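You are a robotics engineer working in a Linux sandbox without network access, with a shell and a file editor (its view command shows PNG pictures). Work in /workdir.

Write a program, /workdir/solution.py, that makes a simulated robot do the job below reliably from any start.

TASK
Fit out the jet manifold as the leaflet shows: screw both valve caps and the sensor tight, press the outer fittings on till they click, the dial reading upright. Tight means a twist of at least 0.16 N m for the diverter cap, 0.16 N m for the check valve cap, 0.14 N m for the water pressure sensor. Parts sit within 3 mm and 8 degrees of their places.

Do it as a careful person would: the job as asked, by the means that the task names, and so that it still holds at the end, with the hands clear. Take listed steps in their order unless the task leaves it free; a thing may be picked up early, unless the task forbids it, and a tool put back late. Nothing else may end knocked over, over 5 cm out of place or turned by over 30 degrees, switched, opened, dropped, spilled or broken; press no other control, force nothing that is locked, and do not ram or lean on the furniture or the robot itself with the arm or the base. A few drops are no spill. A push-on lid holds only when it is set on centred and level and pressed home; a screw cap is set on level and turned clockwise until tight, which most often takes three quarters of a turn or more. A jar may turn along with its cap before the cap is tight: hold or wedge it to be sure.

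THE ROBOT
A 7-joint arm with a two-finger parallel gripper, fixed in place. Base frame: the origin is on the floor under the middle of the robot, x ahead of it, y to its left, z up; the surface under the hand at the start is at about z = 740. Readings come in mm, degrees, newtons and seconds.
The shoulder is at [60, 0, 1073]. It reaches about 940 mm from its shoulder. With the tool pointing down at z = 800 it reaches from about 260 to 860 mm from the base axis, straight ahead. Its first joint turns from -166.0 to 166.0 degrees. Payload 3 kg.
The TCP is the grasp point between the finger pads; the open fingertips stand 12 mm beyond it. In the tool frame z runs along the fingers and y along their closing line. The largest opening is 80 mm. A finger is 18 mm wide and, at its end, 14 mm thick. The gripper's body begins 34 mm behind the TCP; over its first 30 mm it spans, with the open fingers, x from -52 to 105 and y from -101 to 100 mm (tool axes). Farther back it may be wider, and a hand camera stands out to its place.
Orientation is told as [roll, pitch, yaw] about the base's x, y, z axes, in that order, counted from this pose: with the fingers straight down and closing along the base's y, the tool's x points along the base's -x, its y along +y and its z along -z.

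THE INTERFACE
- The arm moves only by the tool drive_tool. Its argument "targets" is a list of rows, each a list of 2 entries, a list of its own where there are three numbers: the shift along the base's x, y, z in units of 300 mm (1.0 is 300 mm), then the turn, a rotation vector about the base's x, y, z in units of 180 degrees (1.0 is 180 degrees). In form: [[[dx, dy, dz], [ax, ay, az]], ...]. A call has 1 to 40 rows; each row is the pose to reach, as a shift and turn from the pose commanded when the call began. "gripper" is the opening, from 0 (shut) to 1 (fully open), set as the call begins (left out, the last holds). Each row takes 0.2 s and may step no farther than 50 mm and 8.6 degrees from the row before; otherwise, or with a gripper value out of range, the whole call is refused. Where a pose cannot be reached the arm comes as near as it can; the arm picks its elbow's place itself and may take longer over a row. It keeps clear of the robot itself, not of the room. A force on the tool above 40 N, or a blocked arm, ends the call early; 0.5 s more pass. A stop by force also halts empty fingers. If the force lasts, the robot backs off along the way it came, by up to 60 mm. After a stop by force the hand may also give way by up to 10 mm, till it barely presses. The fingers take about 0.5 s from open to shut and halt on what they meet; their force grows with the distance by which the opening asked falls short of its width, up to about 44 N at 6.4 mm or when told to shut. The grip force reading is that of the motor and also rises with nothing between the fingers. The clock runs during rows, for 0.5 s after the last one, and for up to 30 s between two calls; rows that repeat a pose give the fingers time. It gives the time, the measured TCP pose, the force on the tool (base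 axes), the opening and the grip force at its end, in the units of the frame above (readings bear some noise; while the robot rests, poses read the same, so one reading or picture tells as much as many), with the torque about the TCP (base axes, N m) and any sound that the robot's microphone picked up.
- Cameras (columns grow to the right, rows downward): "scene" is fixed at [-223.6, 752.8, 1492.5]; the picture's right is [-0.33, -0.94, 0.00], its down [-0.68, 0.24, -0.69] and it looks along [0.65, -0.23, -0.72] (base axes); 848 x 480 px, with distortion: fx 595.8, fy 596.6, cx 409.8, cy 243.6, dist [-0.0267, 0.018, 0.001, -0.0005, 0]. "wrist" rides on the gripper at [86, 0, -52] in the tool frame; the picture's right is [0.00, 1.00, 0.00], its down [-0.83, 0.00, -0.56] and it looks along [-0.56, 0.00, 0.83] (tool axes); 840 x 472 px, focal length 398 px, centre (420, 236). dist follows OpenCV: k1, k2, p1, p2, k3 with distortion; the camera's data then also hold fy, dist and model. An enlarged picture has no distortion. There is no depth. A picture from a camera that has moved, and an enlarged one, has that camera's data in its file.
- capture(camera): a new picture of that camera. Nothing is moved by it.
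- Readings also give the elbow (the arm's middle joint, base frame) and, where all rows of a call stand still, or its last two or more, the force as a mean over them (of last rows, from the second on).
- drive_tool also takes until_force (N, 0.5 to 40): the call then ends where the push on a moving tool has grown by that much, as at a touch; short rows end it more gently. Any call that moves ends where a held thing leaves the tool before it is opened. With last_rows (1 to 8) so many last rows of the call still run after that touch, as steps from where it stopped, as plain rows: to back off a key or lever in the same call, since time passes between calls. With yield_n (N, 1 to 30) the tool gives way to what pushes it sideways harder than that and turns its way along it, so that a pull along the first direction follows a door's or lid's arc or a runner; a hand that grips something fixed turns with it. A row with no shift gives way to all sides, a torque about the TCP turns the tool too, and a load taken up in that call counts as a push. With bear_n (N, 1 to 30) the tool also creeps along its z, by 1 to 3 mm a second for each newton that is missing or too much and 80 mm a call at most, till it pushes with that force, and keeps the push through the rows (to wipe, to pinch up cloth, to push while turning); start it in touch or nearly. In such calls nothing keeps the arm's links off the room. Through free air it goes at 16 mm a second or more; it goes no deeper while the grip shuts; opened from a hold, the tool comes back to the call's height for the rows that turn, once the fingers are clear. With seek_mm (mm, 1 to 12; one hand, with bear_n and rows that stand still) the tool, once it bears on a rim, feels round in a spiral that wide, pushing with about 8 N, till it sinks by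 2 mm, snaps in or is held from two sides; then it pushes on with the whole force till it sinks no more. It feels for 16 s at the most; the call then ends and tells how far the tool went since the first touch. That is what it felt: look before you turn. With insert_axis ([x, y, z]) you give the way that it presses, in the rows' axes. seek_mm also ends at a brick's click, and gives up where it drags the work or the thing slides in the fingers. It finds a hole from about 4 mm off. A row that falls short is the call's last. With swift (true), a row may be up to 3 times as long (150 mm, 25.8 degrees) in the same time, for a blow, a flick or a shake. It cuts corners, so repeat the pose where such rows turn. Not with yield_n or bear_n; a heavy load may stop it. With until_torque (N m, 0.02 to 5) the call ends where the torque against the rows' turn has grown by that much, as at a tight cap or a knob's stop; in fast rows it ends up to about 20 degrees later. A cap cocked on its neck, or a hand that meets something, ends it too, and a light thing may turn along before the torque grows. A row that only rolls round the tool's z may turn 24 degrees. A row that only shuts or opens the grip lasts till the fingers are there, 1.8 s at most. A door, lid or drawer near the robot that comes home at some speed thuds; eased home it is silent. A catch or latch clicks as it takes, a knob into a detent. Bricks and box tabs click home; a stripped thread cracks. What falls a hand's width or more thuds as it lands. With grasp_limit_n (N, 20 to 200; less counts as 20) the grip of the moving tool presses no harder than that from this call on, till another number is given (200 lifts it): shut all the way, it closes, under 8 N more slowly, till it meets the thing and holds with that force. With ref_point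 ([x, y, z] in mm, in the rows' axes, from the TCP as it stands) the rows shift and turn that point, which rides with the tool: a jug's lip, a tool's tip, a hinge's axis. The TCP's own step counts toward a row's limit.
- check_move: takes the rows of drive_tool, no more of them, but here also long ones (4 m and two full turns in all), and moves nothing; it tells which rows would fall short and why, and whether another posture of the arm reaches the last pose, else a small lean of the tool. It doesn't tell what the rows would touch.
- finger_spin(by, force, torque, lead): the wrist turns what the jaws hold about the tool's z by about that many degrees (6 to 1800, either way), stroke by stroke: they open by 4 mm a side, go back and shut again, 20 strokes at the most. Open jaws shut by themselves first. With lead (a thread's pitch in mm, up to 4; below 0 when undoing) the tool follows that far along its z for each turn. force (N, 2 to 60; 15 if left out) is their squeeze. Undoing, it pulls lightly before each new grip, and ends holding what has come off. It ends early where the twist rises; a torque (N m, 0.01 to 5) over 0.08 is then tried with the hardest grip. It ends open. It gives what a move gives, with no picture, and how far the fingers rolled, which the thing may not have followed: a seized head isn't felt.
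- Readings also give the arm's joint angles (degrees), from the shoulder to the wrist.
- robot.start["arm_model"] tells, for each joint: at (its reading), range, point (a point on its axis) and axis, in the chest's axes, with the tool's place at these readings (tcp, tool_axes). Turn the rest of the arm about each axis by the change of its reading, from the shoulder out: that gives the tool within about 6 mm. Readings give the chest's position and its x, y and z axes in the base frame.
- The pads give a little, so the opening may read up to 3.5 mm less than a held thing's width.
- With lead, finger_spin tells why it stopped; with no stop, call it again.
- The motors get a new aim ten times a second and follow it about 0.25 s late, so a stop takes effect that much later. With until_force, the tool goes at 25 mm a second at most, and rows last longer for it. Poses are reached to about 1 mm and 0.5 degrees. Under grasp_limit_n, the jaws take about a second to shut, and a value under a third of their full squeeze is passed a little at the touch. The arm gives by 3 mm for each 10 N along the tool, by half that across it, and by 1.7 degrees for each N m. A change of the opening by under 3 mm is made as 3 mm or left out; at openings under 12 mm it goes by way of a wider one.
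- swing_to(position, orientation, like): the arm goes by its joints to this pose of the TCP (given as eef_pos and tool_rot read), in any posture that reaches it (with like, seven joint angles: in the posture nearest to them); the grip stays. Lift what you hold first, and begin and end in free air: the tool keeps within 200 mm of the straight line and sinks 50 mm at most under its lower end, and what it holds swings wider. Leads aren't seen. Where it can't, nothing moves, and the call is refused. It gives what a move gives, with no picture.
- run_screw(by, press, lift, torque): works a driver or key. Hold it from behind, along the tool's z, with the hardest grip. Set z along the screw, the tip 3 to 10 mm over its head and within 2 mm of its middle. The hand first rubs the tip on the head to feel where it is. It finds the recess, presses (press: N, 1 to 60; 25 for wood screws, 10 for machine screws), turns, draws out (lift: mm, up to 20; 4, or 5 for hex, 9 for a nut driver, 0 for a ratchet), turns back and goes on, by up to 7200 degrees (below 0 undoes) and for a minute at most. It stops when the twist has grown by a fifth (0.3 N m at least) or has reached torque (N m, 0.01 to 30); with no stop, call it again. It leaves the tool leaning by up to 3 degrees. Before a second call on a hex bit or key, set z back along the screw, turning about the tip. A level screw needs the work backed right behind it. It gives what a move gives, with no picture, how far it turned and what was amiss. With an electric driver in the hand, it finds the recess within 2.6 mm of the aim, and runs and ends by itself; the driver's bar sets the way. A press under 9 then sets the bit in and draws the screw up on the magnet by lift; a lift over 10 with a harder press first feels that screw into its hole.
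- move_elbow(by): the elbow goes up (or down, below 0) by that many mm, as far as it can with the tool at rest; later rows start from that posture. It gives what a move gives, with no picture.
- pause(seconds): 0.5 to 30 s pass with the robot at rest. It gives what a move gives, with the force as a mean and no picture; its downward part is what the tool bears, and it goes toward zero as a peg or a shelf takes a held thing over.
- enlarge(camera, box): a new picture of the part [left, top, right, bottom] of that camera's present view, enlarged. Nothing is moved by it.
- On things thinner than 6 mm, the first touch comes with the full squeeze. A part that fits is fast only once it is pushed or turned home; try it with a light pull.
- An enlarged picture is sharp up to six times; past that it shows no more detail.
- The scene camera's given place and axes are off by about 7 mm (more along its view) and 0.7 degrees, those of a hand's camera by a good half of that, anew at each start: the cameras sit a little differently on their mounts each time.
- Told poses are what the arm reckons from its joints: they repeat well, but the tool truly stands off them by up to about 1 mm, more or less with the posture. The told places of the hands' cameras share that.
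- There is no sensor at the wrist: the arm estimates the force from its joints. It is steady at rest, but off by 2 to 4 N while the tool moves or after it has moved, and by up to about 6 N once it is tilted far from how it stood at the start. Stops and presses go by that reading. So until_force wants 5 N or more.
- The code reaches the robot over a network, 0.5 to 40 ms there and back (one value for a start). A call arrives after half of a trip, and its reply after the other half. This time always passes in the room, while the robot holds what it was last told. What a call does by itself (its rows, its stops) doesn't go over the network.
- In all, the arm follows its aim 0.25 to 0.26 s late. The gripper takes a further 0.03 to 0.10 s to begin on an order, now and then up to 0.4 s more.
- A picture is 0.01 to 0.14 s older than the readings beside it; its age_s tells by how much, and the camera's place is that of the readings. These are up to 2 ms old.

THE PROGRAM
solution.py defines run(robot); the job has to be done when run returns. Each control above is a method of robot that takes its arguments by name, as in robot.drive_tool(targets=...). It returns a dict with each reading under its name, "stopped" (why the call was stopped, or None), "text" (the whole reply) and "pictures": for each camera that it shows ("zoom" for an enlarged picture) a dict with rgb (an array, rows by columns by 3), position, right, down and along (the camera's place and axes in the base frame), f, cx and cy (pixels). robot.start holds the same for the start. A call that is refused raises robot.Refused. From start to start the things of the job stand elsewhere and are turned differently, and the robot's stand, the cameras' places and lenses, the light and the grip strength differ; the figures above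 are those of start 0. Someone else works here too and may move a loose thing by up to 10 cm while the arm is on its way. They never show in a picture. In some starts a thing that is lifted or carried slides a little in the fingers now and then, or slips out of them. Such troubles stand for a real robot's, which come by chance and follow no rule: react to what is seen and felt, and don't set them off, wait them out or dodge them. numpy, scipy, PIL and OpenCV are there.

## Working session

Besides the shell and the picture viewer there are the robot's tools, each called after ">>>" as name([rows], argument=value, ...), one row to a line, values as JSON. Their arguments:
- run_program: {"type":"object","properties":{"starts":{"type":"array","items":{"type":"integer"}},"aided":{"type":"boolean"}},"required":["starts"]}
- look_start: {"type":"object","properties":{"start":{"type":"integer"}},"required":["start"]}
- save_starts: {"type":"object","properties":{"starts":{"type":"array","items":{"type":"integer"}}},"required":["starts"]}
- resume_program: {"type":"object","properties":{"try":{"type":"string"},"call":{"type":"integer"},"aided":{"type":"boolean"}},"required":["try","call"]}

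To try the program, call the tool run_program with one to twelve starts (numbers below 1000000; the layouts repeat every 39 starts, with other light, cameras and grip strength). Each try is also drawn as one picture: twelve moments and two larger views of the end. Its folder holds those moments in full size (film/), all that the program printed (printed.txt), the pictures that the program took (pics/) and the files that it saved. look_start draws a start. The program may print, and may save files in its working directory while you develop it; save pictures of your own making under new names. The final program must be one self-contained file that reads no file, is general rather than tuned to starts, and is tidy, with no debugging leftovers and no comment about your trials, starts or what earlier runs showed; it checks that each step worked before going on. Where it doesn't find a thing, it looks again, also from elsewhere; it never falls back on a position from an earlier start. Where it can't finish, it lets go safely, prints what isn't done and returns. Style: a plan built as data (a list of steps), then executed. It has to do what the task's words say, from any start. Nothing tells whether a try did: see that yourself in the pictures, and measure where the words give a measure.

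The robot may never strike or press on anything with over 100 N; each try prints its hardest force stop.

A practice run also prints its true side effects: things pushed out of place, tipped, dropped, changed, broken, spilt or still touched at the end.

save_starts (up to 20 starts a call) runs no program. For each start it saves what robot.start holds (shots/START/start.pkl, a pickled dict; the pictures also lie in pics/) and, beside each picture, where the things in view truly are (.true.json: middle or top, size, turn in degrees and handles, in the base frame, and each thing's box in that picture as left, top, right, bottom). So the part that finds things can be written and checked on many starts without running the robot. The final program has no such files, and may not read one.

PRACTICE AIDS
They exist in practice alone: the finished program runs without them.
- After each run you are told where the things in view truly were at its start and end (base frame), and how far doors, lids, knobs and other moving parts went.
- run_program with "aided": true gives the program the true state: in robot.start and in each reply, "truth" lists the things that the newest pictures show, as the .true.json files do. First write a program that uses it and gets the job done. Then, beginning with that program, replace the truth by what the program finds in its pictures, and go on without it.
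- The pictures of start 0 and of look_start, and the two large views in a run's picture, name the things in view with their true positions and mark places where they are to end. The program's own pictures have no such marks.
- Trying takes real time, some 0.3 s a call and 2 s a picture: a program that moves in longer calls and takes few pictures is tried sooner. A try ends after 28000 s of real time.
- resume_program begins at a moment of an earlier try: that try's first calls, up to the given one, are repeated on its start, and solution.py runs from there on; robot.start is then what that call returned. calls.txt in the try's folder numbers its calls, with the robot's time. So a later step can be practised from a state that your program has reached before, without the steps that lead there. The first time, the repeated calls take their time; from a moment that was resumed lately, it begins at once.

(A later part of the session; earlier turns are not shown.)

```bash
cd /workdir && cat src/a_head.py src/b_things.py
```

```text
"""Fit out the jet manifold.

The manifold is found in the pictures and gives the frame that all else is told in: origin on
the table under the diverter valve, x along the pipe, y towards the leaflet, z up; mm and
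degrees. Poses are 4 x 4 matrices. A part's own frame has its foot at the origin and z along
its axis. PLAN lists the steps; Fitter carries them out.
"""
import math
from collections import namedtuple
from contextlib import suppress
from dataclasses import dataclass, replace
from functools import cached_property, partial
from itertools import product

import cv2
import numpy as np
from scipy.ndimage import gaussian_filter1d
from scipy.optimize import least_squares
from scipy.spatial.transform import Rotation

cv2.setNumThreads(1)


# ---------------------------------------------------------------- geometry

X, Y, Z = np.eye(3)
DOWN = np.diag([-1., 1., -1.])


def unit(v):
    return v / np.linalg.norm(v, axis=-1, keepdims=True)


def wrap(angle, period=360):
    return (angle + period / 2) % period - period / 2


def turn(vector):
    return Rotation.from_rotvec(vector, degrees=True).as_matrix()


def turn_of(rot):
    return Rotation.from_matrix(rot).as_rotvec(degrees=True)


def about(axis, angles):
    return turn(np.multiply.outer(np.asarray(angles, float), axis))


def pose(place=(0, 0, 0), rot=np.eye(3)):
    """One pose, or an array of them where place or rot are arrays."""
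    place = np.asarray(place, float)
    out = np.zeros(np.broadcast_shapes(place.shape[:-1], rot.shape[:-2]) + (4, 4))
    out[..., :3, :3], out[..., :3, 3], out[..., 3, 3] = rot, place, 1
    return out


def inverse(frame):
    return np.linalg.inv(frame)


def carry(frame, points):
    """Points (n, 3) of a frame, or of each of many frames, told in the outer frame."""
    return np.asarray(points) @ frame[..., :3, :3].swapaxes(-1, -2) + frame[..., None, :3, 3]


def raised(frame, by):
    return pose(np.multiply.outer(np.asarray(by, float), Z)) @ frame


def gap(one, other):
    """How far two poses lie apart, a degree counting as a millimetre."""
    return max(np.linalg.norm((one - other)[:3, 3]),
               np.linalg.norm(turn_of(one[:3, :3] @ other[:3, :3].T)))


def grid(*axes):
    return np.stack(np.meshgrid(*axes, indexing="ij"), -1).reshape(-1, len(axes)).astype(float)


def circle(radius, height, count=24):
    angles = np.linspace(0, 2 * np.pi, count, endpoint=False)
    return np.c_[radius * np.cos(angles), radius * np.sin(angles), np.full(count, height)]


def lean_of(frame):
    return np.degrees(np.arccos(np.clip(frame[..., 2, 2], -1, 1)))


def lies(frame):
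    return 20 < lean_of(frame) < 160


def heading_of(vector):
    return np.degrees(np.arctan2(vector[..., 1], vector[..., 0]))


# ---------------------------------------------------------------- the things

Solid = namedtuple("Solid", "corners colour")


def drum(low, high, radius, colour, top=None):
    return Solid(np.vstack([circle(radius, low), circle(top or radius, high)]), colour)


def block(xs, ys, zs, colour):
    return Solid(grid(xs, ys, zs), colour)


def moved(solids, frame):
    return [Solid(carry(frame, s.corners), s.colour) for s in solids]


def post(x, y, *drums):
    return moved(drums, pose([x, y, 0]))


# What shows how a part is turned: points on it and off it, and the channel where they differ.
Mark = namedtuple("Mark", "on off channel")
CROSS_HOLE = Mark(*(np.c_[x, np.sqrt(20.5 ** 2 - x ** 2), z + 20]
                    for x, z, _ in (circle(10.8, 0).T, circle(13.2, 0).T)), 2)
NOTCH = Mark(grid((17.5, 18.3), (-1.5, 0, 1.5), [22]), grid((12, 13), (-1.5, 0, 1.5), [22]), 1)
NEEDLE = Mark(np.linspace((-3.5, -3.5, 40), (-10, -10, 40), 10), circle(18, 40, 10), 0)


@dataclass(frozen=True, eq=False)
class Kind:
    name: str
    solids: tuple
    grips: tuple            # (height, radius) where the pads may hold it, the usual one first
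    rests: tuple            # leans at which it rests on a level top, the usual one first
    folds: int = 0          # how often its outline repeats round its axis; 0 where it is round
    mark: Mark = None

    @cached_property
    def corners(self):
        return np.vstack([s.corners for s in self.solids])

    @cached_property
    def skin(self):
        """Points all over its sides."""
        rings = [np.split(s.corners, 2) for s in self.solids]
        return np.vstack([ring for low, high in rings
                          for ring in np.linspace(low, high, int((high - low)[0, 2]) // 2 + 2)])

    @cached_property
    def length(self):
        return self.corners[:, 2].max()

    @cached_property
    def reach(self):
        return np.linalg.norm(self.corners - self.heart, axis=1).max()

    @cached_property
    def levels(self):
        return np.array([s.corners[:, 2].mean() for s in self.solids])

    @cached_property
    def heart(self):
        """The point on its axis that is the middle of its bulk."""
        bulks = [np.prod(np.ptp(s.corners, axis=0)) for s in self.solids]
        return Z * np.average(self.levels, weights=bulks)

    def radius(self, heights):
        """How thick it is at these heights."""
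        radii = np.full(np.shape(heights), -1.)
        for (low, _, start), (high, _, end) in (s.corners[[0, -24]] for s in self.solids):
            radii = np.maximum(radii, np.interp(heights, (start, end), (low, high), -1, -1))
        return radii

    def above(self, height):
        """The same without what is lower than height."""
        ends = [(*s.corners[[0, -24]], s.colour) for s in self.solids]
        return replace(self, solids=[drum(max(start, height), end, low, colour, high)
                                     for (low, _, start), (high, _, end), colour in ends
                                     if end > height + 1])


GATE = Kind("diverter gate", (
    drum(0, 40, 20.5, "grey"), drum(40, 65, 5, "grey"), drum(65, 77, 4, "grey")),
    ((60.5, 5), (30, 20.5)), (0, 90), 2, CROSS_HOLE)
GLAND = Kind("stem gland", (
    drum(0, 3, 20, "yellow"), drum(3, 6, 20.3, None), drum(6, 9, 20, "yellow"),
    drum(9, 22, 9, "yellow")), ((17.5, 9), (5, 20.3)), (0, 131, 180))
DIVERTER_CAP = Kind("diverter cap", (drum(0, 16, 30, "black"),), ((10, 30),), (0,))
HANDWHEEL = Kind("valve handwheel", (
    drum(0, 12.5, 10, "sky"), drum(12.5, 22, 18, "sky"), drum(22, 24, 18, "sky", 16)),
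    ((16, 17.8), (7, 10)), (0, 180, 55, 90), 8, NOTCH)
POPPET = Kind("check valve poppet", (
    drum(0, 2, 14.5, "black"), drum(2, 6, 14.5, "green"), drum(6, 46, 6, "green")),
    ((40, 6), (24, 6)), (0, 102))
SPRING = Kind("coil spring", (drum(0, 38, 10.3, "wire"),), ((32, 10.3), (20, 10.3)), (0, 90))
CHECK_CAP = Kind("check valve cap", (drum(0, 26, 24, "grey"), drum(26, 30, 24, "grey", 20)),
                 ((20, 24), (12, 24)), (0, 90, 180))
BARB = Kind("hose barb", (
    drum(0, 13, 9.5, "orange"), drum(13, 21.5, 12.2, "orange"), drum(21.5, 27.5, 7.3, "orange"),
    drum(27.5, 44, 8.2, "orange"), drum(44, 52, 8.6, "orange", 7)), ((37, 8.6),), (96, 0), 6)
STOPPER = Kind("blanking stopper", (
    drum(0, 13, 9.5, "black"), drum(13, 21, 12.2, "black"), drum(21, 34, 11, "black"),
    drum(34, 36, 11, "black", 9)), ((33, 11), (7, 9.5)), (90, 0, 180), 6)
GAUGE = Kind("pressure gauge", (
    drum(0, 14, 5.5, "brass"), drum(14, 22, 8, "brass"), drum(22, 39, 21, "chrome"),
    drum(39, 40, 19.5, "white")), ((34, 21), (27, 21)), (0, 90, 55, 180), 1, NEEDLE)
SENSOR = Kind("water pressure sensor", (
    drum(0, 10, 5.4, "brass"), drum(10, 17, 8.5, "brass"), drum(17, 42, 15, "cream"),
    drum(42, 50, 9, None)), ((31, 15),), (90, 0))
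DRAIN_CAP = Kind("drain cap", (drum(0, 17, 9.5, "red"), drum(17, 19, 9.5, "red", 7.5)),
                 ((13, 9.5), (7, 9.5)), (0, 90, 180))

ALONG_X = pose([0, 0, 38], about(Y, 90))
PORTS = (108, 142, 176, 210)
GAUGE_SOCKET, SENSOR_SOCKET, NIPPLE = (125, 52), (159, -50), (210, -50)
PLATE = block((-53, 229), (-71, 71), (0, 8), "navy")
PIPE = (
    *moved([drum(-50, -39, 25, "grey"), drum(-39, -20, 24, "white"), drum(20, 50, 24, "white"),
            *(drum(x, x + 37.5, 24, "white") for x in np.arange(81, 200, 37.5))], ALONG_X),
    *post(0, 0, drum(8, 72, 26, "white")), *post(64, 0, drum(8, 72, 20, "white")),
    *(s for x in PORTS for s in post(x, 0, drum(58, 72, 14, "white"))))
MANIFOLD = (
    *PIPE, *post(*GAUGE_SOCKET, drum(8, 46, 11, "white"), drum(46, 60, 11, "brass")),
    *post(*SENSOR_SOCKET, drum(8, 46, 11, "white"), drum(46, 56, 11, "brass")),
    *post(*NIPPLE, drum(8, 46, 11, "white"), drum(46, 60, 5.3, "brass")),
    *(block((x - 8, x + 8), (y * .4, y), (28, 45), "white")
      for x, y in (GAUGE_SOCKET, SENSOR_SOCKET, NIPPLE)),
    *(block((x - 4, x + 4), (-27, 27), (8, 42), None) for x in (-31, 91, 193)),     # clamps, bolts
    *(s for x, y in grid((-46.5, 222.5), (-64, 64)) for s in post(x, y, drum(8, 12, 4.5, None))))
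TABLE = block((-190, 990), (-413, 375), (0, 0), "table")
LABEL = block((42, 133), (-69, -59), (8, 8.5), None)
STAND = block((96, 221), (98, 146), (0, 17), "wood")


def leaflet(x, y, heading=0, width=425):
    """A leaflet that leans back from its foot, whose middle is at x, y."""
    return moved([block((-width / 2, width / 2), (z * .68, 230), (0, z + 6), None)
                  for z in range(0, 272, 6)], pose([x, y, 0], about(Z, heading)))


FURNITURE = (
    block((-500, -211), (-264, 450), (0, 161), None),       # the bench
    block((-500, -340), (-80, 240), (0, 400), None),        # its grinder
    block((-500, 700), (375, 450), (0, 900), None),         # the wall
    *leaflet(690, 160, 0, 500),                             # the next job's leaflet
    block((453, 583), (-52, 85), (0, 50), None),            # the next job's jig and parts
    *post(435, 14, drum(0, 42, 20, None)),
    *(s for x, y in grid((480, 556), (-20, 45)) for s in post(x, y, drum(0, 132, 6, None))),
    *post(433.5, -120, drum(0, 64, 13, None)), *post(494, -130, drum(0, 23, 16, None)),
    block((525, 700), (-200, 170), (0, 40), None))

# A step: the part, its place (x, y, height of its foot when home), the height of its foot where
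# it starts to go in, how much of it is sunk out of sight, how it is made fast, the twist it needs.
Step = namedtuple("Step", "kind place entry sunk how twist", defaults=(0,))
PLAN = (
    Step(GATE, (0, 0, 20), 72, 50, "set"),
    Step(GLAND, (0, 0, 60), 97, 8, "set"),
    Step(DIVERTER_CAP, (0, 0, 60), 97, 0, "screw", twist=.16),
    Step(HANDWHEEL, (0, 0, 84), 97, 0, "press"),
    Step(POPPET, (64, 0, 38), 72, 30, "set"),
    Step(SPRING, (64, 0, 44), 84, 24, "set"),
    Step(CHECK_CAP, (64, 0, 60), 84, 0, "screw", twist=.16),
    Step(BARB, (PORTS[0], 0, 58), 72, 13, "press"),
    Step(BARB, (PORTS[1], 0, 58), 72, 13, "press"),
    Step(STOPPER, (PORTS[2], 0, 58), 72, 13, "press"),
    Step(BARB, (PORTS[3], 0, 58), 72, 13, "press"),
    Step(GAUGE, (*GAUGE_SOCKET, 46), 60, 14, "press"),
    Step(SENSOR, (*SENSOR_SOCKET, 46), 56, 10, "screw", twist=.14),
    Step(DRAIN_CAP, (*NIPPLE, 46), 60, 0, "press"))


@dataclass(eq=False)
class Part:
    kind: Kind
    pose: np.ndarray
    fitted: bool = False

    @property
    def solids(self):
        return moved(self.kind.solids, self.pose)

    @property
    def middle(self):
        return carry(self.pose, [self.kind.heart])[0]

    def is_like(self, other):
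        """Whether it is of the same kind as another, and has its axis in the same place."""
        ends = np.outer((0, self.kind.length), Z)
        return self.kind is other.kind and abs(carry(self.pose - other.pose, ends)).max() < 5

    def is_at(self, step):
        """Whether it stands over a step's place, home or not."""
        return self.kind is step.kind and math.dist(self.pose[:2, 3], step.place[:2]) < 6 and (
            self.pose[2, 3] > step.place[2] - 6)
```

```bash
cd /workdir && cat src/c_body.py src/e_planner.py
```

```text
# ---------------------------------------------------------------- the robot's body and the room

PAD = 6         # how far beyond the TCP the pads take a part
TIP = 12        # and how far the fingertips reach
GIVE = 1.3      # how much less than a held part's width the opening reads


def shell(xs, ys, zs, spacing=8):
    """Points on the faces of a box."""
    points = grid(*(np.linspace(a, b, math.ceil((b - a) / spacing) + 1) for a, b in (xs, ys, zs)))
    return points[((points == points.min(0)) | (points == points.max(0))).any(1)]


FINGER = np.array([(x, y, z) for z in (TIP, 6, 0, -6, -12, -17, -23, -34) for x in (-9, 0, 9)
                   for y in np.linspace(0, np.interp(-z, (6, 23), (14, 26)), 4)])
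PALM = np.vstack([
    shell((-19, 19), (-101, 101), (-50, -34), 10), shell((-28, 28), (-101, 101), (-100, -62), 19),
    shell((-52, -28), (-17, 17), (-82, -44), 12),
    shell((63, 93), (-14, 14), (-65, -35), 10), shell((93, 105), (-14, 14), (-75, -48), 14),
    circle(46, -100), circle(48, -130), shell((-32, 32), (-90, -45), (-140, -110), 22)])
BALL = np.vstack([[-Z], circle(.5, -.87, 8), circle(.87, -.5, 12), circle(1, 0, 12)])


def fingers(opening):
    finger = FINGER + Y * opening / 2
    return np.vstack([finger, finger * [1, -1, 1]])


class Kinematics:
    """The arm's joints as a product of turns, for many postures at once; in the base frame."""

    def __init__(self, start):
        model = start["arm_model"]
        chest = pose(start["chest position"], np.array(start["chest axes"], float).T)
        self.home = np.array(model["at"], float)
        self.low, self.high = np.array(model["range"], float).T
        self.points = carry(chest, model["point"])
        self.axes = unit(np.array(model["axis"]) @ chest[:3, :3].T)
        self.tool = chest @ pose(model["tcp"], turn(turn_of(np.array(model["tool_axes"]).T)))

    def forward(self, joints):
        """Points on the joints, their axes and the tool's pose for postures (n, 7)."""
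        link, points, axes = pose(np.zeros((len(joints), 3))), [], []
        for point, axis, angles in zip(self.points, self.axes, (joints - self.home).T):
            points.append(link[:, :3, :3] @ point + link[:, :3, 3])
            axes.append(link[:, :3, :3] @ axis)
            rot = about(axis, angles)
            link = link @ pose(point - rot @ point, rot)
        return np.stack(points, 1), np.stack(axes, 1), link @ self.tool

    def inverse(self, tools, seed=None):
        """Elbow-up postures for tool poses (n, 4, 4), and which of the poses they reach."""
        joints = np.tile([0., 30, 0, 110, 0, 45, 0], (len(tools), 1))
        joints[:, 0] = heading_of(tools[:, :3, 3] - self.points[0])
        joints[:, 6] = wrap(joints[:, 0] - heading_of(tools[:, :3, 1]) + 135) - 45
        if seed is not None:
            joints[:] = seed
        spare = np.array([6, 6, 6, 3, 6, 8, 6])
        for k in range(40):
            points, axes, now = self.forward(joints)
            miss = np.hstack([(tools - now)[:, :3, 3] / 300, np.radians(turn_of(
                tools[:, :3, :3] @ now[:, :3, :3].swapaxes(1, 2)))])
            slope = np.concatenate([np.cross(axes, now[:, None, :3, 3] - points) / 300, axes], 2)
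            solve = slope @ np.linalg.inv(slope.swapaxes(1, 2) @ slope + 1e-3 * np.eye(6))
            wish = np.radians(joints) * [0, 0, -.5, 0, -.25, 0, 0] * (k < 30)
            left = miss - np.einsum("nji,nj->ni", slope, wish)
            step = np.degrees(wish + np.einsum("nji,ni->nj", solve, left))
            step /= np.maximum(1, abs(step).max(1, keepdims=True) / 15)
            joints = np.clip(joints + step, self.low + spare, self.high - spare)
        return joints, np.linalg.norm(miss, axis=1) < 2e-3

    def links(self, joints):
        """Points on the undersides of wrist and forearm."""
        points, axes, tool = self.forward(joints)
        elbow, wrist = points[:, 3], points[:, 4]
        balls = [(tool[:, :3, 3] - tool[:, :3, 2] * back, 52) for back in (200, 255)]
        balls += [(wrist - axes[:, 4] * back + axes[:, 5] * aside, radius) for back, aside, radius in (
            (0, 0, 68), (0, 85, 56), (70, 80, 48), (140, 55, 50), (215, 10, 65))]
        balls += [(wrist + (elbow - wrist) * .75, 70)]
        return np.concatenate([centre[:, None] + BALL * radius for centre, radius in balls], 1)


class Heights:
    """How high all that stands in the room reaches, on a millimetre grid, with growing margins."""

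    MARGINS = (1.5, 3, 6, 10, 16)
    CORNER, SIZE = np.array([-480, -560]), np.array([1160, 1000])

    def __init__(self, solids):
        slices = []
        for solid in (*MANIFOLD, *FURNITURE, *solids):
            heights = solid.corners[:, 2]
            levels = np.unique(heights.round(1))
            levels = levels[np.linspace(0, len(levels) - 1, 5).round().astype(int)]
            slices += [(top, solid.corners[heights >= low - .1, :2])
                       for low, top in zip(levels, levels[1:]) if top > low]
        slices.sort(key=lambda s: s[0])
        outlines = [cv2.convexHull(np.int32((s[1] - self.CORNER) * 16)) for s in slices]
        self.maps = np.full((len(self.MARGINS), *self.SIZE[::-1]), 15, np.int16)
        for tenths, margin in zip(self.maps, self.MARGINS):
            low, high = np.int32(PLATE.corners[[0, -1], :2] - self.CORNER + [[-margin], [margin]])
            tenths[low[1]:high[1] + 1, low[0]:high[0] + 1] = 95
            for (top, _), outline in zip(slices, outlines):
                height = int((top + margin) * 10)
                cv2.fillConvexPoly(tenths, outline, height, cv2.LINE_8, 4)
                cv2.polylines(tenths, [outline], True, height, int(2 * margin - 1), cv2.LINE_8, 4)

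    def room(self, points):
        """The widest margin that each set of points (n, m, 3) keeps; 0 where it has none."""
        cells = np.clip(np.rint(points[..., :2] - self.CORNER), 0, self.SIZE - 1).astype(np.int32)
        cells, tenths = cells[..., 1] * self.SIZE[0] + cells[..., 0], points[..., 2] * 10
        room, clear = np.zeros(len(points)), np.arange(len(points))
        for heights, margin in zip(self.maps, self.MARGINS):
            clear = clear[(tenths[clear] >= heights.ravel()[cells[clear]]).all(1)]
            room[clear] = margin
        return room

    def risk(self, tools, opening):
        """What it costs to put the hand at these poses; infinite where it would touch."""
        levels = (0, *self.MARGINS)
        risk = np.concatenate([
            np.interp(self.room(carry(some, fingers(opening))), levels, (1e3, 3, 1.2, .4, .1, 0))
            + np.interp(self.room(carry(some, PALM)), levels, (1e3, 1e3, 4, 1.5, .5, 0))
            for some in np.array_split(tools, len(tools) // 300 + 1)])
        return np.where(risk < 1e3, risk, np.inf)


def rested(kind, frame):
    """A part's pose, raised or lowered till it touches the table, the plate or the stand."""
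    points = carry(frame, kind.skin)
    floors = np.zeros(len(points))
    in_hole = (np.hypot(*kind.skin.T[:2]) < 6) & (lean_of(frame) < 20)
    for top, borne in ((PLATE, True), (STAND, ~in_hole)):
        low, high = top.corners[[0, -1]]
        floors[((points > low + 2) & (points < high - 2))[:, :2].all(1) & borne] = high[2]
    return raised(frame, (floors - points[:, 2]).max())


def resting(kind, x, y, heading, lean):
    """The pose of a part that rests with its middle over x, y and its top towards heading."""
    rot = about(Z, heading) @ about(Y, lean) @ about(Z, 90)
    return rested(kind, pose([x, y, 0] - rot @ kind.heart, rot))


def tips_into(kind, rest):
    """Leans beyond a rest at which a part may be let go, and will safely tip back into it."""
    leans = rest + np.arange(0, 70, 2)
    heights = -carry(pose(rot=about(Y, leans)), kind.corners - kind.heart)[..., 2].min(1)
    brink = leans[3 + np.argmin(np.append(np.diff(heights[3:]) > 0, False))]
    return np.arange(min(brink - 9, rest + 54), rest + 5, -14)


def settled(kind, frame, goal):
    """The pose that a part tips into when it is let go on the table, about as goal has it."""
    rest = max(rest for rest in kind.rests if rest < lean_of(goal) + 1)
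    points = carry(frame, kind.corners)
    pivot = pose(points[points[:, 2].argmin()], about(Z, heading_of(frame[:3, 2])))
    return rested(kind, pivot @ pose(rot=about(Y, rest - lean_of(frame))) @ inverse(pivot) @ frame)
# ---------------------------------------------------------------- choosing how to hold and move

# A hold: the tool's pose, that pose in the part's frame once the pads have shut, the part's
# width there, the opening to come with, the posture to look from, and the cost of it all.
Holds = namedtuple("Holds", "tool grasp width opening joints cost")
Move = namedtuple("Move", "pick grasp width opening pick_joints goal place_joints cost")
LOOK_BACK = 70      # how far the hand stands back along its fingers for a close look


def square_holds(part, height):
    """Tool poses that close square across a part's axis, all round it and at all slants."""
    if lies(part.pose):
        level = heading_of(np.cross(Z, part.pose[:3, 2]) @ part.pose[:3, :3]) - 90
        angles = grid(level + grid((0, 180), range(-24, 25, 8)).sum(1), range(-180, 180, 3))
    else:
        angles = grid(range(0, 360, 45 if part.kind is HANDWHEEL else 10), range(-180, 180, 6))
    rots = about(Z, angles[:, 0]) @ about(Y, angles[:, 1]) @ DOWN
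    return part.pose @ pose(Z * height - rots[:, :, 2] * PAD, rots)


def skew_holds(part, seed, count=12000):
    """Tool poses that close on a part aslant; good enough to shift it."""
    height = part.kind.grips[0][0]
    low, high = (8, part.kind.length - 8) if lies(part.pose) else (height - 1, height + 1)
    *angles, height, aside = np.random.default_rng(seed).uniform(
        (0, -50, -24, low, -4), (360, 50, 24, high, 4), (count, 5)).T
    rots = about(Z, angles[0]) @ about(Y, angles[1]) @ about(X, angles[2]) @ DOWN
    tools = pose(carry(part.pose, np.outer(height, Z)), rots) @ pose(np.outer(aside, X) - Z * PAD)
    return tools[abs(rots[:, :, 1] @ part.pose[:3, 2]) < .72]


def end_holds(part):
    """Tool poses that close on the two ends of a lying part; good enough to shift it."""
    side, off, slant, roll, aside, up = grid(
        (-90, 90), (-7, 0, 7), range(-48, 49, 3), (-8, 0, 8), range(-4, 5, 2), (0, 3)).T
    rots = about(Z, heading_of(part.pose[:3, 2]) + side + off) @ about(Y, slant) @ about(X, roll)
    places = carry(part.pose, [Z * part.kind.length / 2]) + np.outer(up, Z)
    return pose(places, rots @ DOWN) @ pose(np.outer(aside, X) - Z * PAD)


def shut_on(part, tools):
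    """The grasps that come of shutting the pads, which turn the part into line with them."""
    local = inverse(tools) @ part.pose
    axis, foot = local[:, :3, 2], local[:, :3, 3]
    endwise = abs(axis[:, 1:2]) > .8
    lined = unit(axis * np.where(endwise, Y, X + Z))
    height = np.where(endwise, part.kind.length / 2, ((Z * PAD - foot) * axis).sum(1, keepdims=True))
    swing = np.cross(axis, lined)
    rots = turn(np.degrees(swing / np.sinc(np.arcsin(np.linalg.norm(swing, axis=1)) / np.pi)[:, None]))
    return inverse(pose((foot + axis * height) * (X + Z) - lined * height, rots @ local[:, :3, :3]))


def spans(tools, points, edge=0):
    """How wide pads, grown by edge, must open round these points; 100 where the palm is in the way."""
    x, y, z = np.moveaxis(carry(inverse(tools), points), 2, 0)
    return 2 * np.where((z < -31) & (x > -55), 50, abs(y) * (abs(x) < 9 + edge) * (z < TIP + edge)).max(1)


def holds_on(part, heights, skew):
    """Tool poses, grasps, widths, openings and costs of the holds that the room allows."""
    families = [(square_holds(part, height), 2 * (radius + slack), k + price)
                for k, (height, radius) in enumerate(part.kind.grips)
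                for slack, price in ((8, 0), (4, 1))]
    if skew:
        families += [(skew_holds(part, opening), opening, 4) for opening in (28, 36, 46, 60, 80)]
    if skew and lies(part.pose) and part.kind.length < 60:
        families += [(end_holds(part), part.kind.length + 13, 4)]
    skin = part.kind.skin[::5]
    points = carry(part.pose, skin)
    floor, found = points[:, 2].min(), []
    for tool, opening, price in families:
        tool = tool[lean_of(tool) > 129]
        up = unit(Z - tool[:, :3, 1] * tool[:, 2:3, 1])
        lift = np.maximum(floor + 2.2 - carry(tool, fingers(opening))[..., 2].min(1), 0)
        tool[:, :3, 3] += up * (lift / up[:, 2])[:, None]
        fits = (lift < 5.5) & (abs(opening - 15 - spans(tool, points)) < 8.5)
        tool, lift = tool[fits], lift[fits]
        askew = tool[:, :3, 1] @ part.pose[:3, 2]
        cost = (price + lift / 5 + ((180 - lean_of(tool)) / 35) ** 2 + (tool[:, 2, 1] * 4) ** 2
                + 12 * askew ** 2 * (1 - askew ** 2))
        for back, share in ((0, 1), (20, .1), (45, .1), (LOOK_BACK, .1)):
            free = np.isfinite(cost)
            cost[free] += share * heights.risk(tool[free] @ pose(-Z * back), opening)
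        free = np.isfinite(cost)
        grasp = shut_on(part, tool[free])
        inner, outer = (spans(grasp, skin, edge) for edge in (-2, 2))
        found.append((tool[free], grasp, inner.round(), np.full(free.sum(), opening),
                      cost[free] + np.minimum(outer - inner, 4)))
    return map(np.concatenate, zip(*found))


def cheapest(costs, traits):
    """Of each set of choices whose traits round alike, the cheapest; in the order of their cost."""
    order = np.argsort(costs)
    keys = np.rint(traits[order]) @ np.pi ** np.arange(traits.shape[1])
    return order[np.sort(np.unique(keys, return_index=True)[1])]


def resemblance(tools, other):
    """From 0 to 1, how nearly these tool poses are turned like another that is close by."""
    aligned = (np.einsum("nij,ij->n", tools[:, :3, :3], other[:3, :3]) - 1) / 2
    near = np.linalg.norm((tools - other)[:, :3, 3], axis=1) < LOOK_BACK + 30
    return near * np.maximum(1 - np.degrees(np.arccos(aligned.clip(-1, 1))) / 25, 0)


class Planner:
    def __init__(self, arm):
        self.arm, self.kinematics = arm, arm.kinematics
        self.unlucky = []       # poses of the hand at which something has gone wrong

    def qualms(self, tools):
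        return 5 * sum(resemblance(tools, other) for other in self.unlucky)

    def postures(self, tools, heights, seed=None):
        """Postures for these tool poses, and what they cost; infinite where there is none."""
        joints, reached = self.kinematics.inverse(self.arm.frame @ tools, seed)
        links = carry(inverse(self.arm.frame), self.kinematics.links(joints))
        spare = np.minimum(joints - self.kinematics.low, self.kinematics.high - joints)
        cost = (np.maximum(1 - spare / 25, 0).sum(1) + np.maximum(1 - joints[:, 5] / 15, 0) / 2
                + np.maximum(1 - joints[:, 3] / 50, 0) * 3 + (joints[:, 2] / 25) ** 2)
        easy = reached & (abs(joints[:, 2]) < 35) & (joints[:, 3] < 155)
        return joints, np.where(easy & (heights.room(links) >= 10), cost, np.inf)

    def strokes(self, tools, aways, heights):
        """Postures at aways, from which the arm can go straight to tools; and their cost."""
        joints, cost = self.postures(tools, heights)
        away_joints, away_cost = self.postures(aways, heights, joints)
        smooth = abs(away_joints - joints).max(1) < 45
        return away_joints, np.where(smooth, (cost + away_cost) / 2, np.inf)

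    def picks(self, part, heights, skew):
        """The best holds that the arm can reach, those like its present pose first; or None."""
        tools, grasps, widths, openings, cost = holds_on(part, heights, skew)
        if not len(cost):
            return None
        cost += self.qualms(tools) - 2 * resemblance(tools, self.arm.tool)
        best = cheapest(cost, np.c_[tools[:, :3, ::2].reshape(-1, 6) * 14, widths])[:1000]
        joints, effort = self.strokes(tools[best], tools[best] @ pose(-Z * LOOK_BACK), heights)
        free = np.isfinite(effort)
        best = best[free]
        return Holds(tools[best], grasps[best], widths[best], openings[best], joints[free],
                     cost[best] + effort[free]) if len(best) else None

    def move(self, holds, goals, prices, rise, heights):
        """The cheapest pair of a hold and a goal that is come to from rise above it, or None."""
        hold, goal = np.nonzero((holds.grasp[:, :3, 2] @ goals[:, 2, :3].T < -.37) & (prices < np.inf))
        tools = goals[goal] @ holds.grasp[hold]
        cost = holds.cost[hold] + prices[goal] + ((180 - lean_of(tools)) / 35) ** 2
        keep = cheapest(cost, np.c_[tools[:, :3, ::2].reshape(-1, 6) * 10, goals[goal, :3, 3],
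                                    holds.width[hold] / 3])[:6000]
        cost[keep] += self.qualms(tools[keep])
        for width in np.unique(holds.width):
            some = keep[holds.width[hold[keep]] == width]
            cost[some] += heights.risk(tools[some], width + 7)
        keep = keep[np.argsort(cost[keep])]
        keep = keep[np.isfinite(cost[keep])]
        for start in range(0, min(len(keep), 1000), 200):
            some = keep[start:start + 200]
            joints, effort = self.strokes(tools[some], raised(tools[some], rise), heights)
            best = np.argmin(cost[some] + effort)
            if np.isfinite(effort[best]):
                k = some[best]
                return Move(*(column[hold[k]] for column in holds[:5]), goals[goal[k]],
                            joints[best], cost[k] + effort[best])
        return None
```

```bash
cd /workdir && cat src/g_arm.py src/k_fitter.py
```

```text
# ---------------------------------------------------------------- driving the arm

LEVELS = np.array([110, 140, 170, 200, 240, 290, 350])      # heights that the hand may swing at
HUB = pose([90, -130, 260], DOWN)                           # a pose with free air all round


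class Mishap(Exception):
    """Something went otherwise than planned; what was being done may be tried anew."""


class Rethink(Mishap):
    """A closer look has spoilt a plan; nothing has been touched."""


class Arm:
    """The robot's controls, with poses told in the manifold's frame."""

    def __init__(self, robot):
        self.robot, self.kinematics, self.frame = robot, Kinematics(robot.start), pose()
        self.heard = ""
        self.note(robot.start)
        self.aim = self.measured
        self.bound = self.tool              # where it has last set out for
        self.load = np.zeros((0, 3))        # points on what is held, in the tool's frame

    def note(self, reply):
        rot = Rotation.from_euler("xyz", reply["tool_rot"], degrees=True).as_matrix()
        self.measured = pose(reply["eef_pos"], rot @ DOWN)
        self.joints, self.width = np.array(reply["joint angles"]), reply["grip_width"]
        self.force = np.array(reply.get("mean force", reply["wrist_force"]))
        self.stopped = reply["stopped"]
        self.heard += str(reply.get("heard", ""))

    @property
    def tool(self):
        return inverse(self.frame) @ self.measured

    @property
    def target(self):
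        return inverse(self.frame) @ self.aim

    def tool_at(self, joints):
        return inverse(self.frame) @ self.kinematics.forward(joints[None])[2][0]

    def drive(self, goal, step=40, hold=0, opening=None, **options):
        """Go straight to a pose, by steps of so many mm; tell whether nothing stopped the arm."""
        goal = self.frame @ goal
        shift, spin = (goal - self.aim)[:3, 3], turn_of(goal[:3, :3] @ self.aim[:3, :3].T)
        count = math.ceil(max(np.linalg.norm(shift) / step, np.linalg.norm(spin) / 8, 1))
        count = min(count, 40 - hold)
        shares = np.minimum(np.arange(1, count + hold + 1) / count, 1)
        if opening is not None:
            options["gripper"] = float(min(opening / 80, 1))
        self.note(self.robot.drive_tool(targets=[
            [(shift * share / 300).tolist(), (spin * share / 180).tolist()] for share in shares],
            **options))
        self.aim = self.measured if self.stopped else goal
        return not self.stopped

    def go(self, goal, **options):
        """Go straight through free air, and make sure of arriving."""
        for _ in range(2):
            if not self.drive(goal, **options):
                raise Mishap(self.stopped)
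            if gap(self.tool, goal) < 4:
                return
            note("short", (self.tool - goal)[:3, 3].round(1), gap(self.tool, goal), goal[:3, 3].round(), self.joints.round(), self.force.round())
            self.aim = self.measured        # the robot's own aim is not told, and drifts in touch
        raise Mishap("the arm fell short")

    def grip(self, opening):
        self.drive(self.target, opening=opening, hold=1)

    def rest(self):
        self.note(self.robot.pause(seconds=.5))

    def feel_in(self):
        """Feel round for a hole under the held part and sink into it; else go back to the middle."""
        start = self.tool
        found = not self.drive(start, hold=2, bear_n=8, seek_mm=4, insert_axis=[0, 0, -1])
        self.aim = self.measured
        if not found:
            self.drive(raised(start, (self.tool - start)[2, 3] + 1), step=3)

    def spin(self, by, torque):
        """One clockwise stroke of the fingers; tell how far they rolled and if the twist rose."""
        reply = self.robot.finger_spin(by=int(by), force=15, torque=torque, lead=3)
        self.note(reply)
        self.aim = self.measured
        return reply["fingers rolled"], "rose to the torque" in str(self.stopped)

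    def swing(self, goal, joints, halvings=2):
        """Go by the joints to a pose; in stages where the robot finds no way by itself."""
        aim = self.frame @ goal
        angles = Rotation.from_matrix(aim[:3, :3] @ DOWN).as_euler("xyz", degrees=True)
        try:
            self.note(self.robot.swing_to(position=aim[:3, 3].tolist(), like=joints.tolist(),
                                          orientation=angles.tolist()))
        except self.robot.Refused:
            if not halvings:
                raise
            half = (self.joints + joints) / 2
            self.swing(self.tool_at(half), half, halvings - 1)
            return self.swing(goal, joints, halvings - 1)
        arrived = not self.stopped and gap(self.measured, aim) < 4
        self.aim = aim if arrived else self.measured
        if not arrived:
            raise Mishap(self.stopped or "the arm fell short")

    def clear(self, start, end, heights):
        """Whether hand, load and links keep off the room as the joints go from start to end."""
        joints, local = np.linspace(start, end, 25), inverse(self.frame)
        sags = 8 + 42 * (abs(end - start)[:6].max() > 60) * np.sin(np.linspace(0, np.pi, 25))
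        hand = carry(raised(local @ self.kinematics.forward(joints)[2], -sags),
                     np.vstack([fingers(self.width), PALM, self.load]))
        links = carry(local, self.kinematics.links(joints))
        return min(heights.room(hand).min(), heights.room(links).min()) >= 10

    def perches(self, tool, joints):
        """A pose and ever higher ones above it that the arm reaches with ease; with postures."""
        tools = raised(tool, LEVELS[LEVELS > tool[2, 3] + 1] - tool[2, 3])
        found, reached = self.kinematics.inverse(self.frame @ np.vstack([[tool], tools]), joints)
        easy = reached & (abs(found[:, 2]) < max(abs(joints[2]), 40) + 10)
        return [(tool, joints), *zip(tools[easy[1:]], found[1:][easy[1:]])]

    def route(self, start, end, heights):
        """The lowest perches above two poses with a clear swing between them, or None."""
        pairs = sorted(product(self.perches(*start), self.perches(*end)),
                       key=lambda pair: sum(tool[2, 3] ** 2 for tool, _ in pair))
        return next((pair for pair in pairs if self.clear(pair[0][1], pair[1][1], heights)), None)

    def travel(self, goal, joints, heights):
        """Rise as far as need be, swing over and sink to a pose; by way of HUB if need be."""
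        self.bound = goal
        start, end = (self.tool, self.joints), (goal, joints)
        routes = [self.route(start, end, heights)]
        if None in routes:
            posture = self.kinematics.inverse(self.frame @ HUB[None])[0][0]
            posture[6] = (self.joints[6] + joints[6]) / 2
            hub = self.tool_at(posture), posture
            routes = [self.route(start, hub, heights), self.route(hub, end, heights)]
            note("hub", [r is not None for r in routes], self.tool[:3, 3].round(), goal[:3, 3].round(), self.joints.round(), joints.round())
        if None in routes:
            raise Mishap("the arm has no clear way")
        for (top, _), over in routes:
            if gap(top, self.tool) > 1:
                self.go(top)
            self.swing(*over)
        if gap(self.target, goal) > 1:
            self.go(goal)
# ---------------------------------------------------------------- doing the job

HOVER = 12          # how far above its entry a part is checked before it goes in
THREAD = 6          # how far above its home a screwed part rests before it is turned
HOME = 2.5          # how far above its place a part may be seen, and count as home
UPRIGHT = 5         # and by how many degrees the dial may be seen turned
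TRIES = 9           # how often a step is tried


class Fitter:
    """Carries out the steps."""

    def __init__(self, robot):
        self.arm = Arm(robot)
        self.planner = Planner(self.arm)
        self.scene = Scene(self.arm, Eyes(self.arm, self.planner))
        self.held = self.grasp = self.width = None
        self.upset = False      # whether a mishap may have left things elsewhere than is known

    # planning

    def holds(self, part, heights, skew=False):
        """The ways to hold a part, or None; if it is in the hand, just that one."""
        if part is self.held:
            return Holds(*(np.array([value]) for value in (
                self.arm.tool, self.grasp, self.width, self.width, self.arm.joints, 0.)))
        return self.planner.picks(part, heights, skew)

    def seating(self, step, part, heights=None):
        """The best move that brings a part to its place, or None."""
        heights = heights or self.scene.heights(part)
        drops = {"set": (0, 2.5, 5, 8), "screw": (THREAD,), "press": (0,)}[step.how]
        spins, drops = grid(range(0, 360, 15), drops).T
        askew = spins * step.kind.folds % 360 > 0
        fine = np.inf if step.kind is GAUGE else 14 if step.kind.mark else 4
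        prices = (drops - drops.min()) / 2.5 + np.where(askew, fine, 0)
        holds = self.holds(part, heights)
        return holds and self.planner.move(holds, raised(pose(step.place, about(Z, spins)), drops),
                                           prices, step.entry - step.place[2] + HOVER, heights)

    def outlook(self, part, heights):
        """About what it would cost to get a part to its place from where it lies."""
        step = next(step for step in PLAN if step.kind is part.kind and not any(
            other.fitted and other.is_at(step) for other in self.scene.parts))
        if move := self.seating(step, part, heights):
            return min(move.cost, 15)
        holds = self.holds(part, heights)
        return 15 + np.degrees(np.arccos(-holds.grasp[:, 2, 2].min().clip(-1))) / 5 if holds else np.inf

    def free_spots(self, part, heights):
        """Places on the table with much room round them, the best first."""
        room = cv2.distanceTransform(np.uint8(heights.maps[0] < 20), cv2.DIST_L2, 3)
        spots = grid(range(-60, 360, 10), range(-320, -100, 10))
        columns, rows = np.int32(spots - heights.CORNER).T
        reach = np.linalg.norm(spots - inverse(self.arm.frame)[:2, 3], axis=1)
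        merit = np.minimum(room[rows, columns], 125) - np.maximum(abs(reach - 530) - 50, 0) / 2
        merit -= np.linalg.norm(spots - part.middle[:2], axis=1) / 25
        return spots[cheapest(-merit, spots / 80)[:3]]

    def staging(self, part):
        """The best move that leaves a part at a free spot, handy for its step; or None."""
        kind, heights = part.kind, self.scene.heights(part)
        holds = self.holds(part, heights)
        if holds is None or holds.cost.min() > 6:
            holds = self.holds(part, heights, skew=True)
        spins, lean = pose(rot=about(Z, range(0, 360, 30))), lean_of(part.pose)
        for spot in self.free_spots(part, heights) if holds else ():
            goals, prices = [], []
            for rest in (rest for rest in kind.rests if rest < lean + 20):
                for heading in range(0, 360, 45):
                    if heading == 0 or rest % 180:
                        price = self.outlook(Part(kind, resting(kind, *spot, heading, rest)), heights)
                    for loose in (rest, *(tips_into(kind, rest) if rest < lean - 20 else ())):
                        goals.append(resting(kind, *spot, heading, loose) @ spins)
                        prices.append(price + (loose > rest) * 3 + (loose - rest) / 8)
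            if move := self.planner.move(holds, np.concatenate(goals), np.repeat(prices, len(spins)),
                                         30, heights):
                return move
        return None

    def in_the_way(self, part):
        """The neighbour that had best be shifted so that a part can be taken."""
        near = [other for other in self.scene.loose()
                if other is not part and math.dist(other.middle, part.middle) < 160]
        near.sort(key=lambda other: math.dist(other.middle, part.middle) + 200 * (
            self.holds(part, self.scene.heights(part, other), skew=True) is None))
        for other in near:
            if self.staging(other):
                return other
        raise Mishap(f"found no way to take the {part.kind.name}")

    def choose(self, step):
        """A part for a step that can be brought straight to its place, shifted first if need be."""
        for shifts in range(6):
            parts = [part for part in self.scene.loose() if part.kind is step.kind]
            if not parts:
                raise Mishap(f"the {step.kind.name} is not to be seen")
            costs = [move.cost if (move := self.seating(step, part)) else np.inf for part in parts]
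            note("choose", step.kind.name, np.round(costs, 1))
            if min(costs) < 9 + 3 * shifts:
                return parts[np.argmin(costs)]
            detours = [move.cost + 2 if (move := self.staging(part)) else np.inf for part in parts]
            note("detours", np.round(detours, 1))
            if min(costs) < min(detours):
                return parts[np.argmin(costs)]
            part = parts[np.argmin(detours)]
            self.shift(part if min(detours) < np.inf else self.in_the_way(part))
        raise Mishap(f"found no way to bring the {step.kind.name} to its place")

    # taking and putting down

    def take(self, part, plan, leeway):
        """Pick a part up for the move that plan(part) gives, and tell that move."""
        for _ in range(3):
            move, before = plan(part), part.pose
            if move is None:
                break
            self.arm.grip(move.opening)
            self.arm.travel(move.pick @ pose(-Z * LOOK_BACK), move.pick_joints, self.scene.heights())
            picture = self.scene.look_closely(part)
            pick = part.pose @ inverse(before) @ move.pick
            risk = self.scene.heights(part).risk(pick[None], move.opening)[0]
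            if gap(pick, move.pick) < 5 and risk < np.inf:
                self.arm.go(pick @ pose(-Z * 35))
                self.arm.go(pick, step=5, until_force=10)
                self.scene.look_between_fingers(part, picture)
                self.shut(part, move.width, leeway)
                return move
        raise Rethink(f"found no way to take the {part.kind.name}")

    def shut(self, part, width, leeway):
        """Shut the fingers on a part, feel that it is about as wide as it should be, and lift it."""
        grasp = shut_on(part, self.arm.tool[None])[0]
        self.arm.grip(0)
        note("shut", part, part.pose, self.arm.width + GIVE, width)
        if abs(self.arm.width + GIVE - width) > min(leeway, width / 2):
            raise Mishap(f"the fingers missed the {part.kind.name}")
        self.held, self.grasp, self.width = part, grasp, self.arm.width + GIVE
        self.arm.load = carry(inverse(grasp), part.kind.corners[::3])
        self.arm.go(raised(self.arm.target, 20), step=10)

    def holding(self):
        return self.held is not None and self.arm.width + GIVE > self.width - 4

    def check_hold(self):
        if not self.holding():
            raise Mishap(f"the {self.held.kind.name} slipped out")

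    def foot(self):
        return (self.arm.tool @ inverse(self.grasp))[2, 3]

    def bring(self, move, plan, rise):
        """Carry the held part to above its goal, allowing for how it may slide; tell the goal."""
        part = self.held
        heights = self.scene.heights(part)
        for look in range(4):
            if gap(move.grasp, self.grasp) > 12 or look and np.isinf(
                    heights.risk((move.goal @ self.grasp)[None], self.width + 7)[0]):
                note("replan", gap(move.grasp, self.grasp))
                move = plan(part)
            if move is None:
                break
            self.arm.travel(raised(move.goal @ self.grasp, rise), move.place_joints, heights)
            self.check_hold()
            before, self.grasp = self.grasp, self.scene.look_in_hand(part, self.grasp)
            self.arm.load = carry(inverse(self.grasp), part.kind.corners[::3])
            if gap(before, self.grasp) < 2.5:
                return move.goal
        raise Mishap(f"the {part.kind.name} sits badly in the fingers")

    def let_go(self):
        """Take the load off the hand, open it and rise clear."""
        self.held.pose = self.arm.tool @ inverse(self.grasp)
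        self.arm.drive(self.arm.tool)
        self.arm.grip(self.width + 7)
        self.held, self.arm.load = None, self.arm.load[:0]
        self.arm.go(raised(self.arm.target, 45), step=15)

    def set_down(self, move):
        part, goal = self.held, self.bring(move, self.staging, 30)
        tool = goal @ self.grasp
        if self.arm.drive(raised(tool, 8), step=5, until_force=12):
            self.arm.drive(raised(tool, -3), step=1.5, until_force=5)
        note("down", part, self.arm.tool @ inverse(self.grasp), (self.arm.tool - tool)[2, 3])
        self.let_go()
        part.pose = settled(part.kind, part.pose, goal)

    def shift(self, part):
        self.set_down(self.take(part, self.staging, leeway=9))

    # fitting

    def put_in(self, step, part):
        """Take a part, lower it into its place, press it home if that is asked, and let go."""
        plan = partial(self.seating, step)
        goal = self.bring(self.take(part, plan, leeway=4), plan, step.entry - step.place[2] + HOVER)
        self.arm.heard = ""
        self.arm.go(raised(goal @ self.grasp, step.entry + 4 - goal[2, 3]))
        unloaded = self.arm.force[2]
        note("entry", part, self.arm.tool @ inverse(self.grasp))
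        self.lower(step, goal[2, 3])
        if step.how == "press":
            self.press(unloaded)
        if step.how == "set" and self.foot() < goal[2, 3] - 3:
            self.arm.drive(raised(self.arm.tool, goal[2, 3] - self.foot()))
        self.let_go()

    def lower(self, step, height):
        """Lower the held part's foot to a height, feeling for the way in where it gets stuck."""
        inside, stuck = height + np.clip(step.entry - 6 - height, 4, 12), 0
        tool = pose((self.arm.target - self.arm.tool)[:3, 3] * (1, 1, 0)) @ self.arm.target
        while (before := self.foot()) > height + 4 and stuck < 3:
            if stuck and step.how == "press" and before < inside:
                break
            if stuck == 1:
                self.arm.feel_in()
            else:
                self.arm.drive(raised(tool, height - 1.5 - before), step=2.5, until_force=7)
            note("touch", self.held, self.arm.tool @ inverse(self.grasp), self.foot(), height, stuck)
            self.check_hold()
            tool, stuck = self.arm.tool, (stuck + 1) * (self.foot() > before - 1.5)
        if before > inside:
            raise Mishap(f"the {step.kind.name} did not go in")

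    def clicked(self):
        return self.arm.heard.rfind("snap") > self.arm.heard.rfind("pop")

    def press(self, unloaded):
        """Push the held part down, a little at a time, till it clicks."""
        start, depth = self.arm.tool, 0
        while not self.clicked():
            depth += 2.5
            if depth > 28 or self.arm.force[2] - unloaded > 33:
                raise Mishap(f"the {self.held.kind.name} did not click")
            self.arm.drive(raised(start, -depth), step=1.3)
            if self.arm.stopped and not self.clicked():
                raise Mishap(self.arm.stopped)
        note("pressed", depth, round(self.foot(), 1), self.arm.force.round(), round(unloaded))

    def stroke(self, step, part, opening):
        """The pose that a stroke best starts from, the posture above it, and how far it turns."""
        heights = self.scene.heights(part)
        tools = pose(np.add(step.place, Z * (step.kind.grips[0][0] + PAD)),
                     about(Z, range(0, 360, 10)) @ DOWN)
        joints, cost = self.planner.strokes(tools, raised(tools, 45), heights)
        cost += heights.risk(tools, opening + 3)
        arcs = [(first - np.arange(count)) % 36 for first in range(36) for count in range(4, 11)]
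        price, first, count = min((cost[arc].max() + 20 / len(arc), arc[0], len(arc))
                                  for arc in arcs if np.ptp(joints[arc, 6]) < 120)
        note("stroke", first * 10, 10 * count - 10, round(price, 1))
        if price == np.inf:
            raise Mishap(f"there is no room to turn the {step.kind.name}")
        return tools[first], joints[first], 10 * (count - 1)

    def screw(self, step, part):
        """Turn a part that rests on its thread clockwise, stroke by stroke, till it is tight."""
        opening = 2 * step.kind.grips[0][1] + 12
        tool, joints, stroke = self.stroke(step, part, opening)
        self.arm.grip(opening)
        self.arm.travel(raised(tool, 45), joints, self.scene.heights())
        above = np.clip(part.pose[2, 3] - step.place[2], 0, THREAD)
        self.arm.go(raised(tool, above), step=5, until_force=10)
        for turned in range(stroke, 1500, stroke):
            rolled, tight = self.arm.spin(stroke, 1.7 * step.twist)
            note("spun", part, part.pose, rolled, tight)
            if tight and rolled < 15:
                self.arm.go(raised(self.arm.target, 45), step=15)
                return
            self.arm.go(raised(tool, max(above - turned / 120, 0)))
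        raise Mishap(f"the {step.kind.name} did not get tight")

    def is_home(self, step, part, slack=0):
        """Whether a part stands as low as its place, give or take, and the dial upright."""
        return part.pose[2, 3] < step.place[2] + slack + HOME and (
            part.kind is not GAUGE or abs(heading_of(part.pose[:3, 0])) < UPRIGHT)

    def seen_home(self, step, part):
        return any(self.scene.inspect(step, part, aside) and self.is_home(step, part)
                   for aside in (0, 40))

    def fit(self, step):
        """Carry out a step, or what is left of it, and see that it has worked."""
        part = next((part for part in self.scene.loose() if part.is_at(step)), None)
        if part is None:
            part = self.choose(step)
            self.put_in(step, part)
        elif not self.is_home(step, part, THREAD * (step.how == "screw")) or (
                step.how == "press" and not self.clicked()):
            self.put_in(step, part)
        if step.how == "screw":
            self.screw(step, part)
        if not self.seen_home(step, part):
            raise Mishap(f"the {step.kind.name} is not seen to be home")
        part.pose, part.fitted = pose(step.place), True
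        self.arm.heard = ""

    def free_hand(self):
        """Put down what is held, at a free spot or else right below, and rise clear."""
        self.arm.rest()
        self.arm.drive(self.arm.tool)
        if self.holding():
            with suppress(Mishap):
                self.arm.go(raised(self.arm.target, 15), step=5, until_force=25)
                self.grasp = self.scene.look_in_hand(self.held, self.grasp)
                if move := self.staging(self.held):
                    self.set_down(move)
        if self.holding():
            self.arm.drive(raised(self.arm.target, -self.foot() - 5), step=4, until_force=6)
            self.let_go()
        self.held, self.arm.load = None, self.arm.load[:0]
        self.arm.grip(self.arm.width + 8)
        self.arm.drive(raised(self.arm.target, max(150 - self.arm.target[2, 3], 0)), step=15)

    def recover(self, step, thorough):
        """Free the hand and see anew where everything is, beginning at the step's place."""
        self.free_hand()
        self.arm.grip(80)
        part = next((part for part in self.scene.loose() if part.is_at(step)), None)
        if part is None:
            part = Part(step.kind, pose(step.place))
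            self.scene.parts.append(part)
        if not self.scene.inspect(step, part, aside=-45):
            self.scene.parts.remove(part)
        self.scene.review(step.kind, thorough)

    def hemmed_in(self, part):
        """Whether a part will be hard to take once those before it are fitted."""
        last = max(k for k, step in enumerate(PLAN) if step.kind is part.kind)
        fitted = [s for step in PLAN[:last] for s in moved(step.kind.solids, pose(step.place))]
        holds = self.holds(part, Heights([STAND, *self.scene.leaflet, *fitted]))
        return last > 0 and (holds is None or holds.cost.min() > 6)

    def clear_ahead(self):
        """Shift to free spots the parts that would be hemmed in later on."""
        for part in self.scene.loose():
            for _ in range(3):
                if not self.hemmed_in(part):
                    break
                note("ahead", part.kind.name)
                self.shift(part if self.staging(part) else self.in_the_way(part))

    def persist(self, step, action):
        """Try an action for a step till it is done, and tell if it is; some mishaps are borne."""
        self.planner.unlucky.clear()
        for attempt in range(TRIES):
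            try:
                if self.upset:
                    self.recover(step, thorough=attempt > 2)
                    self.upset = False
                action()
                return True
            except (Mishap, self.arm.robot.Refused) as mishap:
                print(f"{step.kind.name}: {mishap}")
                note("MISHAP", mishap)
                if not isinstance(mishap, Rethink) or attempt % 3 == 2:
                    self.upset = True
                    self.planner.unlucky.append(self.arm.bound)
        return False

    def come_undone(self):
        """The steps whose pressed parts are no longer seen to be home."""
        for step in PLAN:
            part = next(part for part in self.scene.parts if part.is_at(step))
            if step.how == "press" and not self.seen_home(step, part):
                part.fitted, self.upset = False, True
                yield step

    def carry_out(self):
        self.scene.find_all()
        self.persist(PLAN[0], self.clear_ahead)
        for steps in (PLAN, self.come_undone()):
            for step in steps:
                if not self.persist(step, partial(self.fit, step)):
                    raise Mishap(f"gave up on the {step.kind.name}")

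    def not_done(self):
        return [step.kind.name for step in PLAN
                if not any(part.fitted and part.is_at(step) for part in self.scene.parts)]


def run(robot):
    fitter = Fitter(robot)
    try:
        fitter.carry_out()
    except (Mishap, robot.Refused) as mishap:
        print(f"{mishap}; not done:", ", ".join(fitter.not_done()))
    with suppress(Mishap, robot.Refused):
        fitter.free_hand()
```

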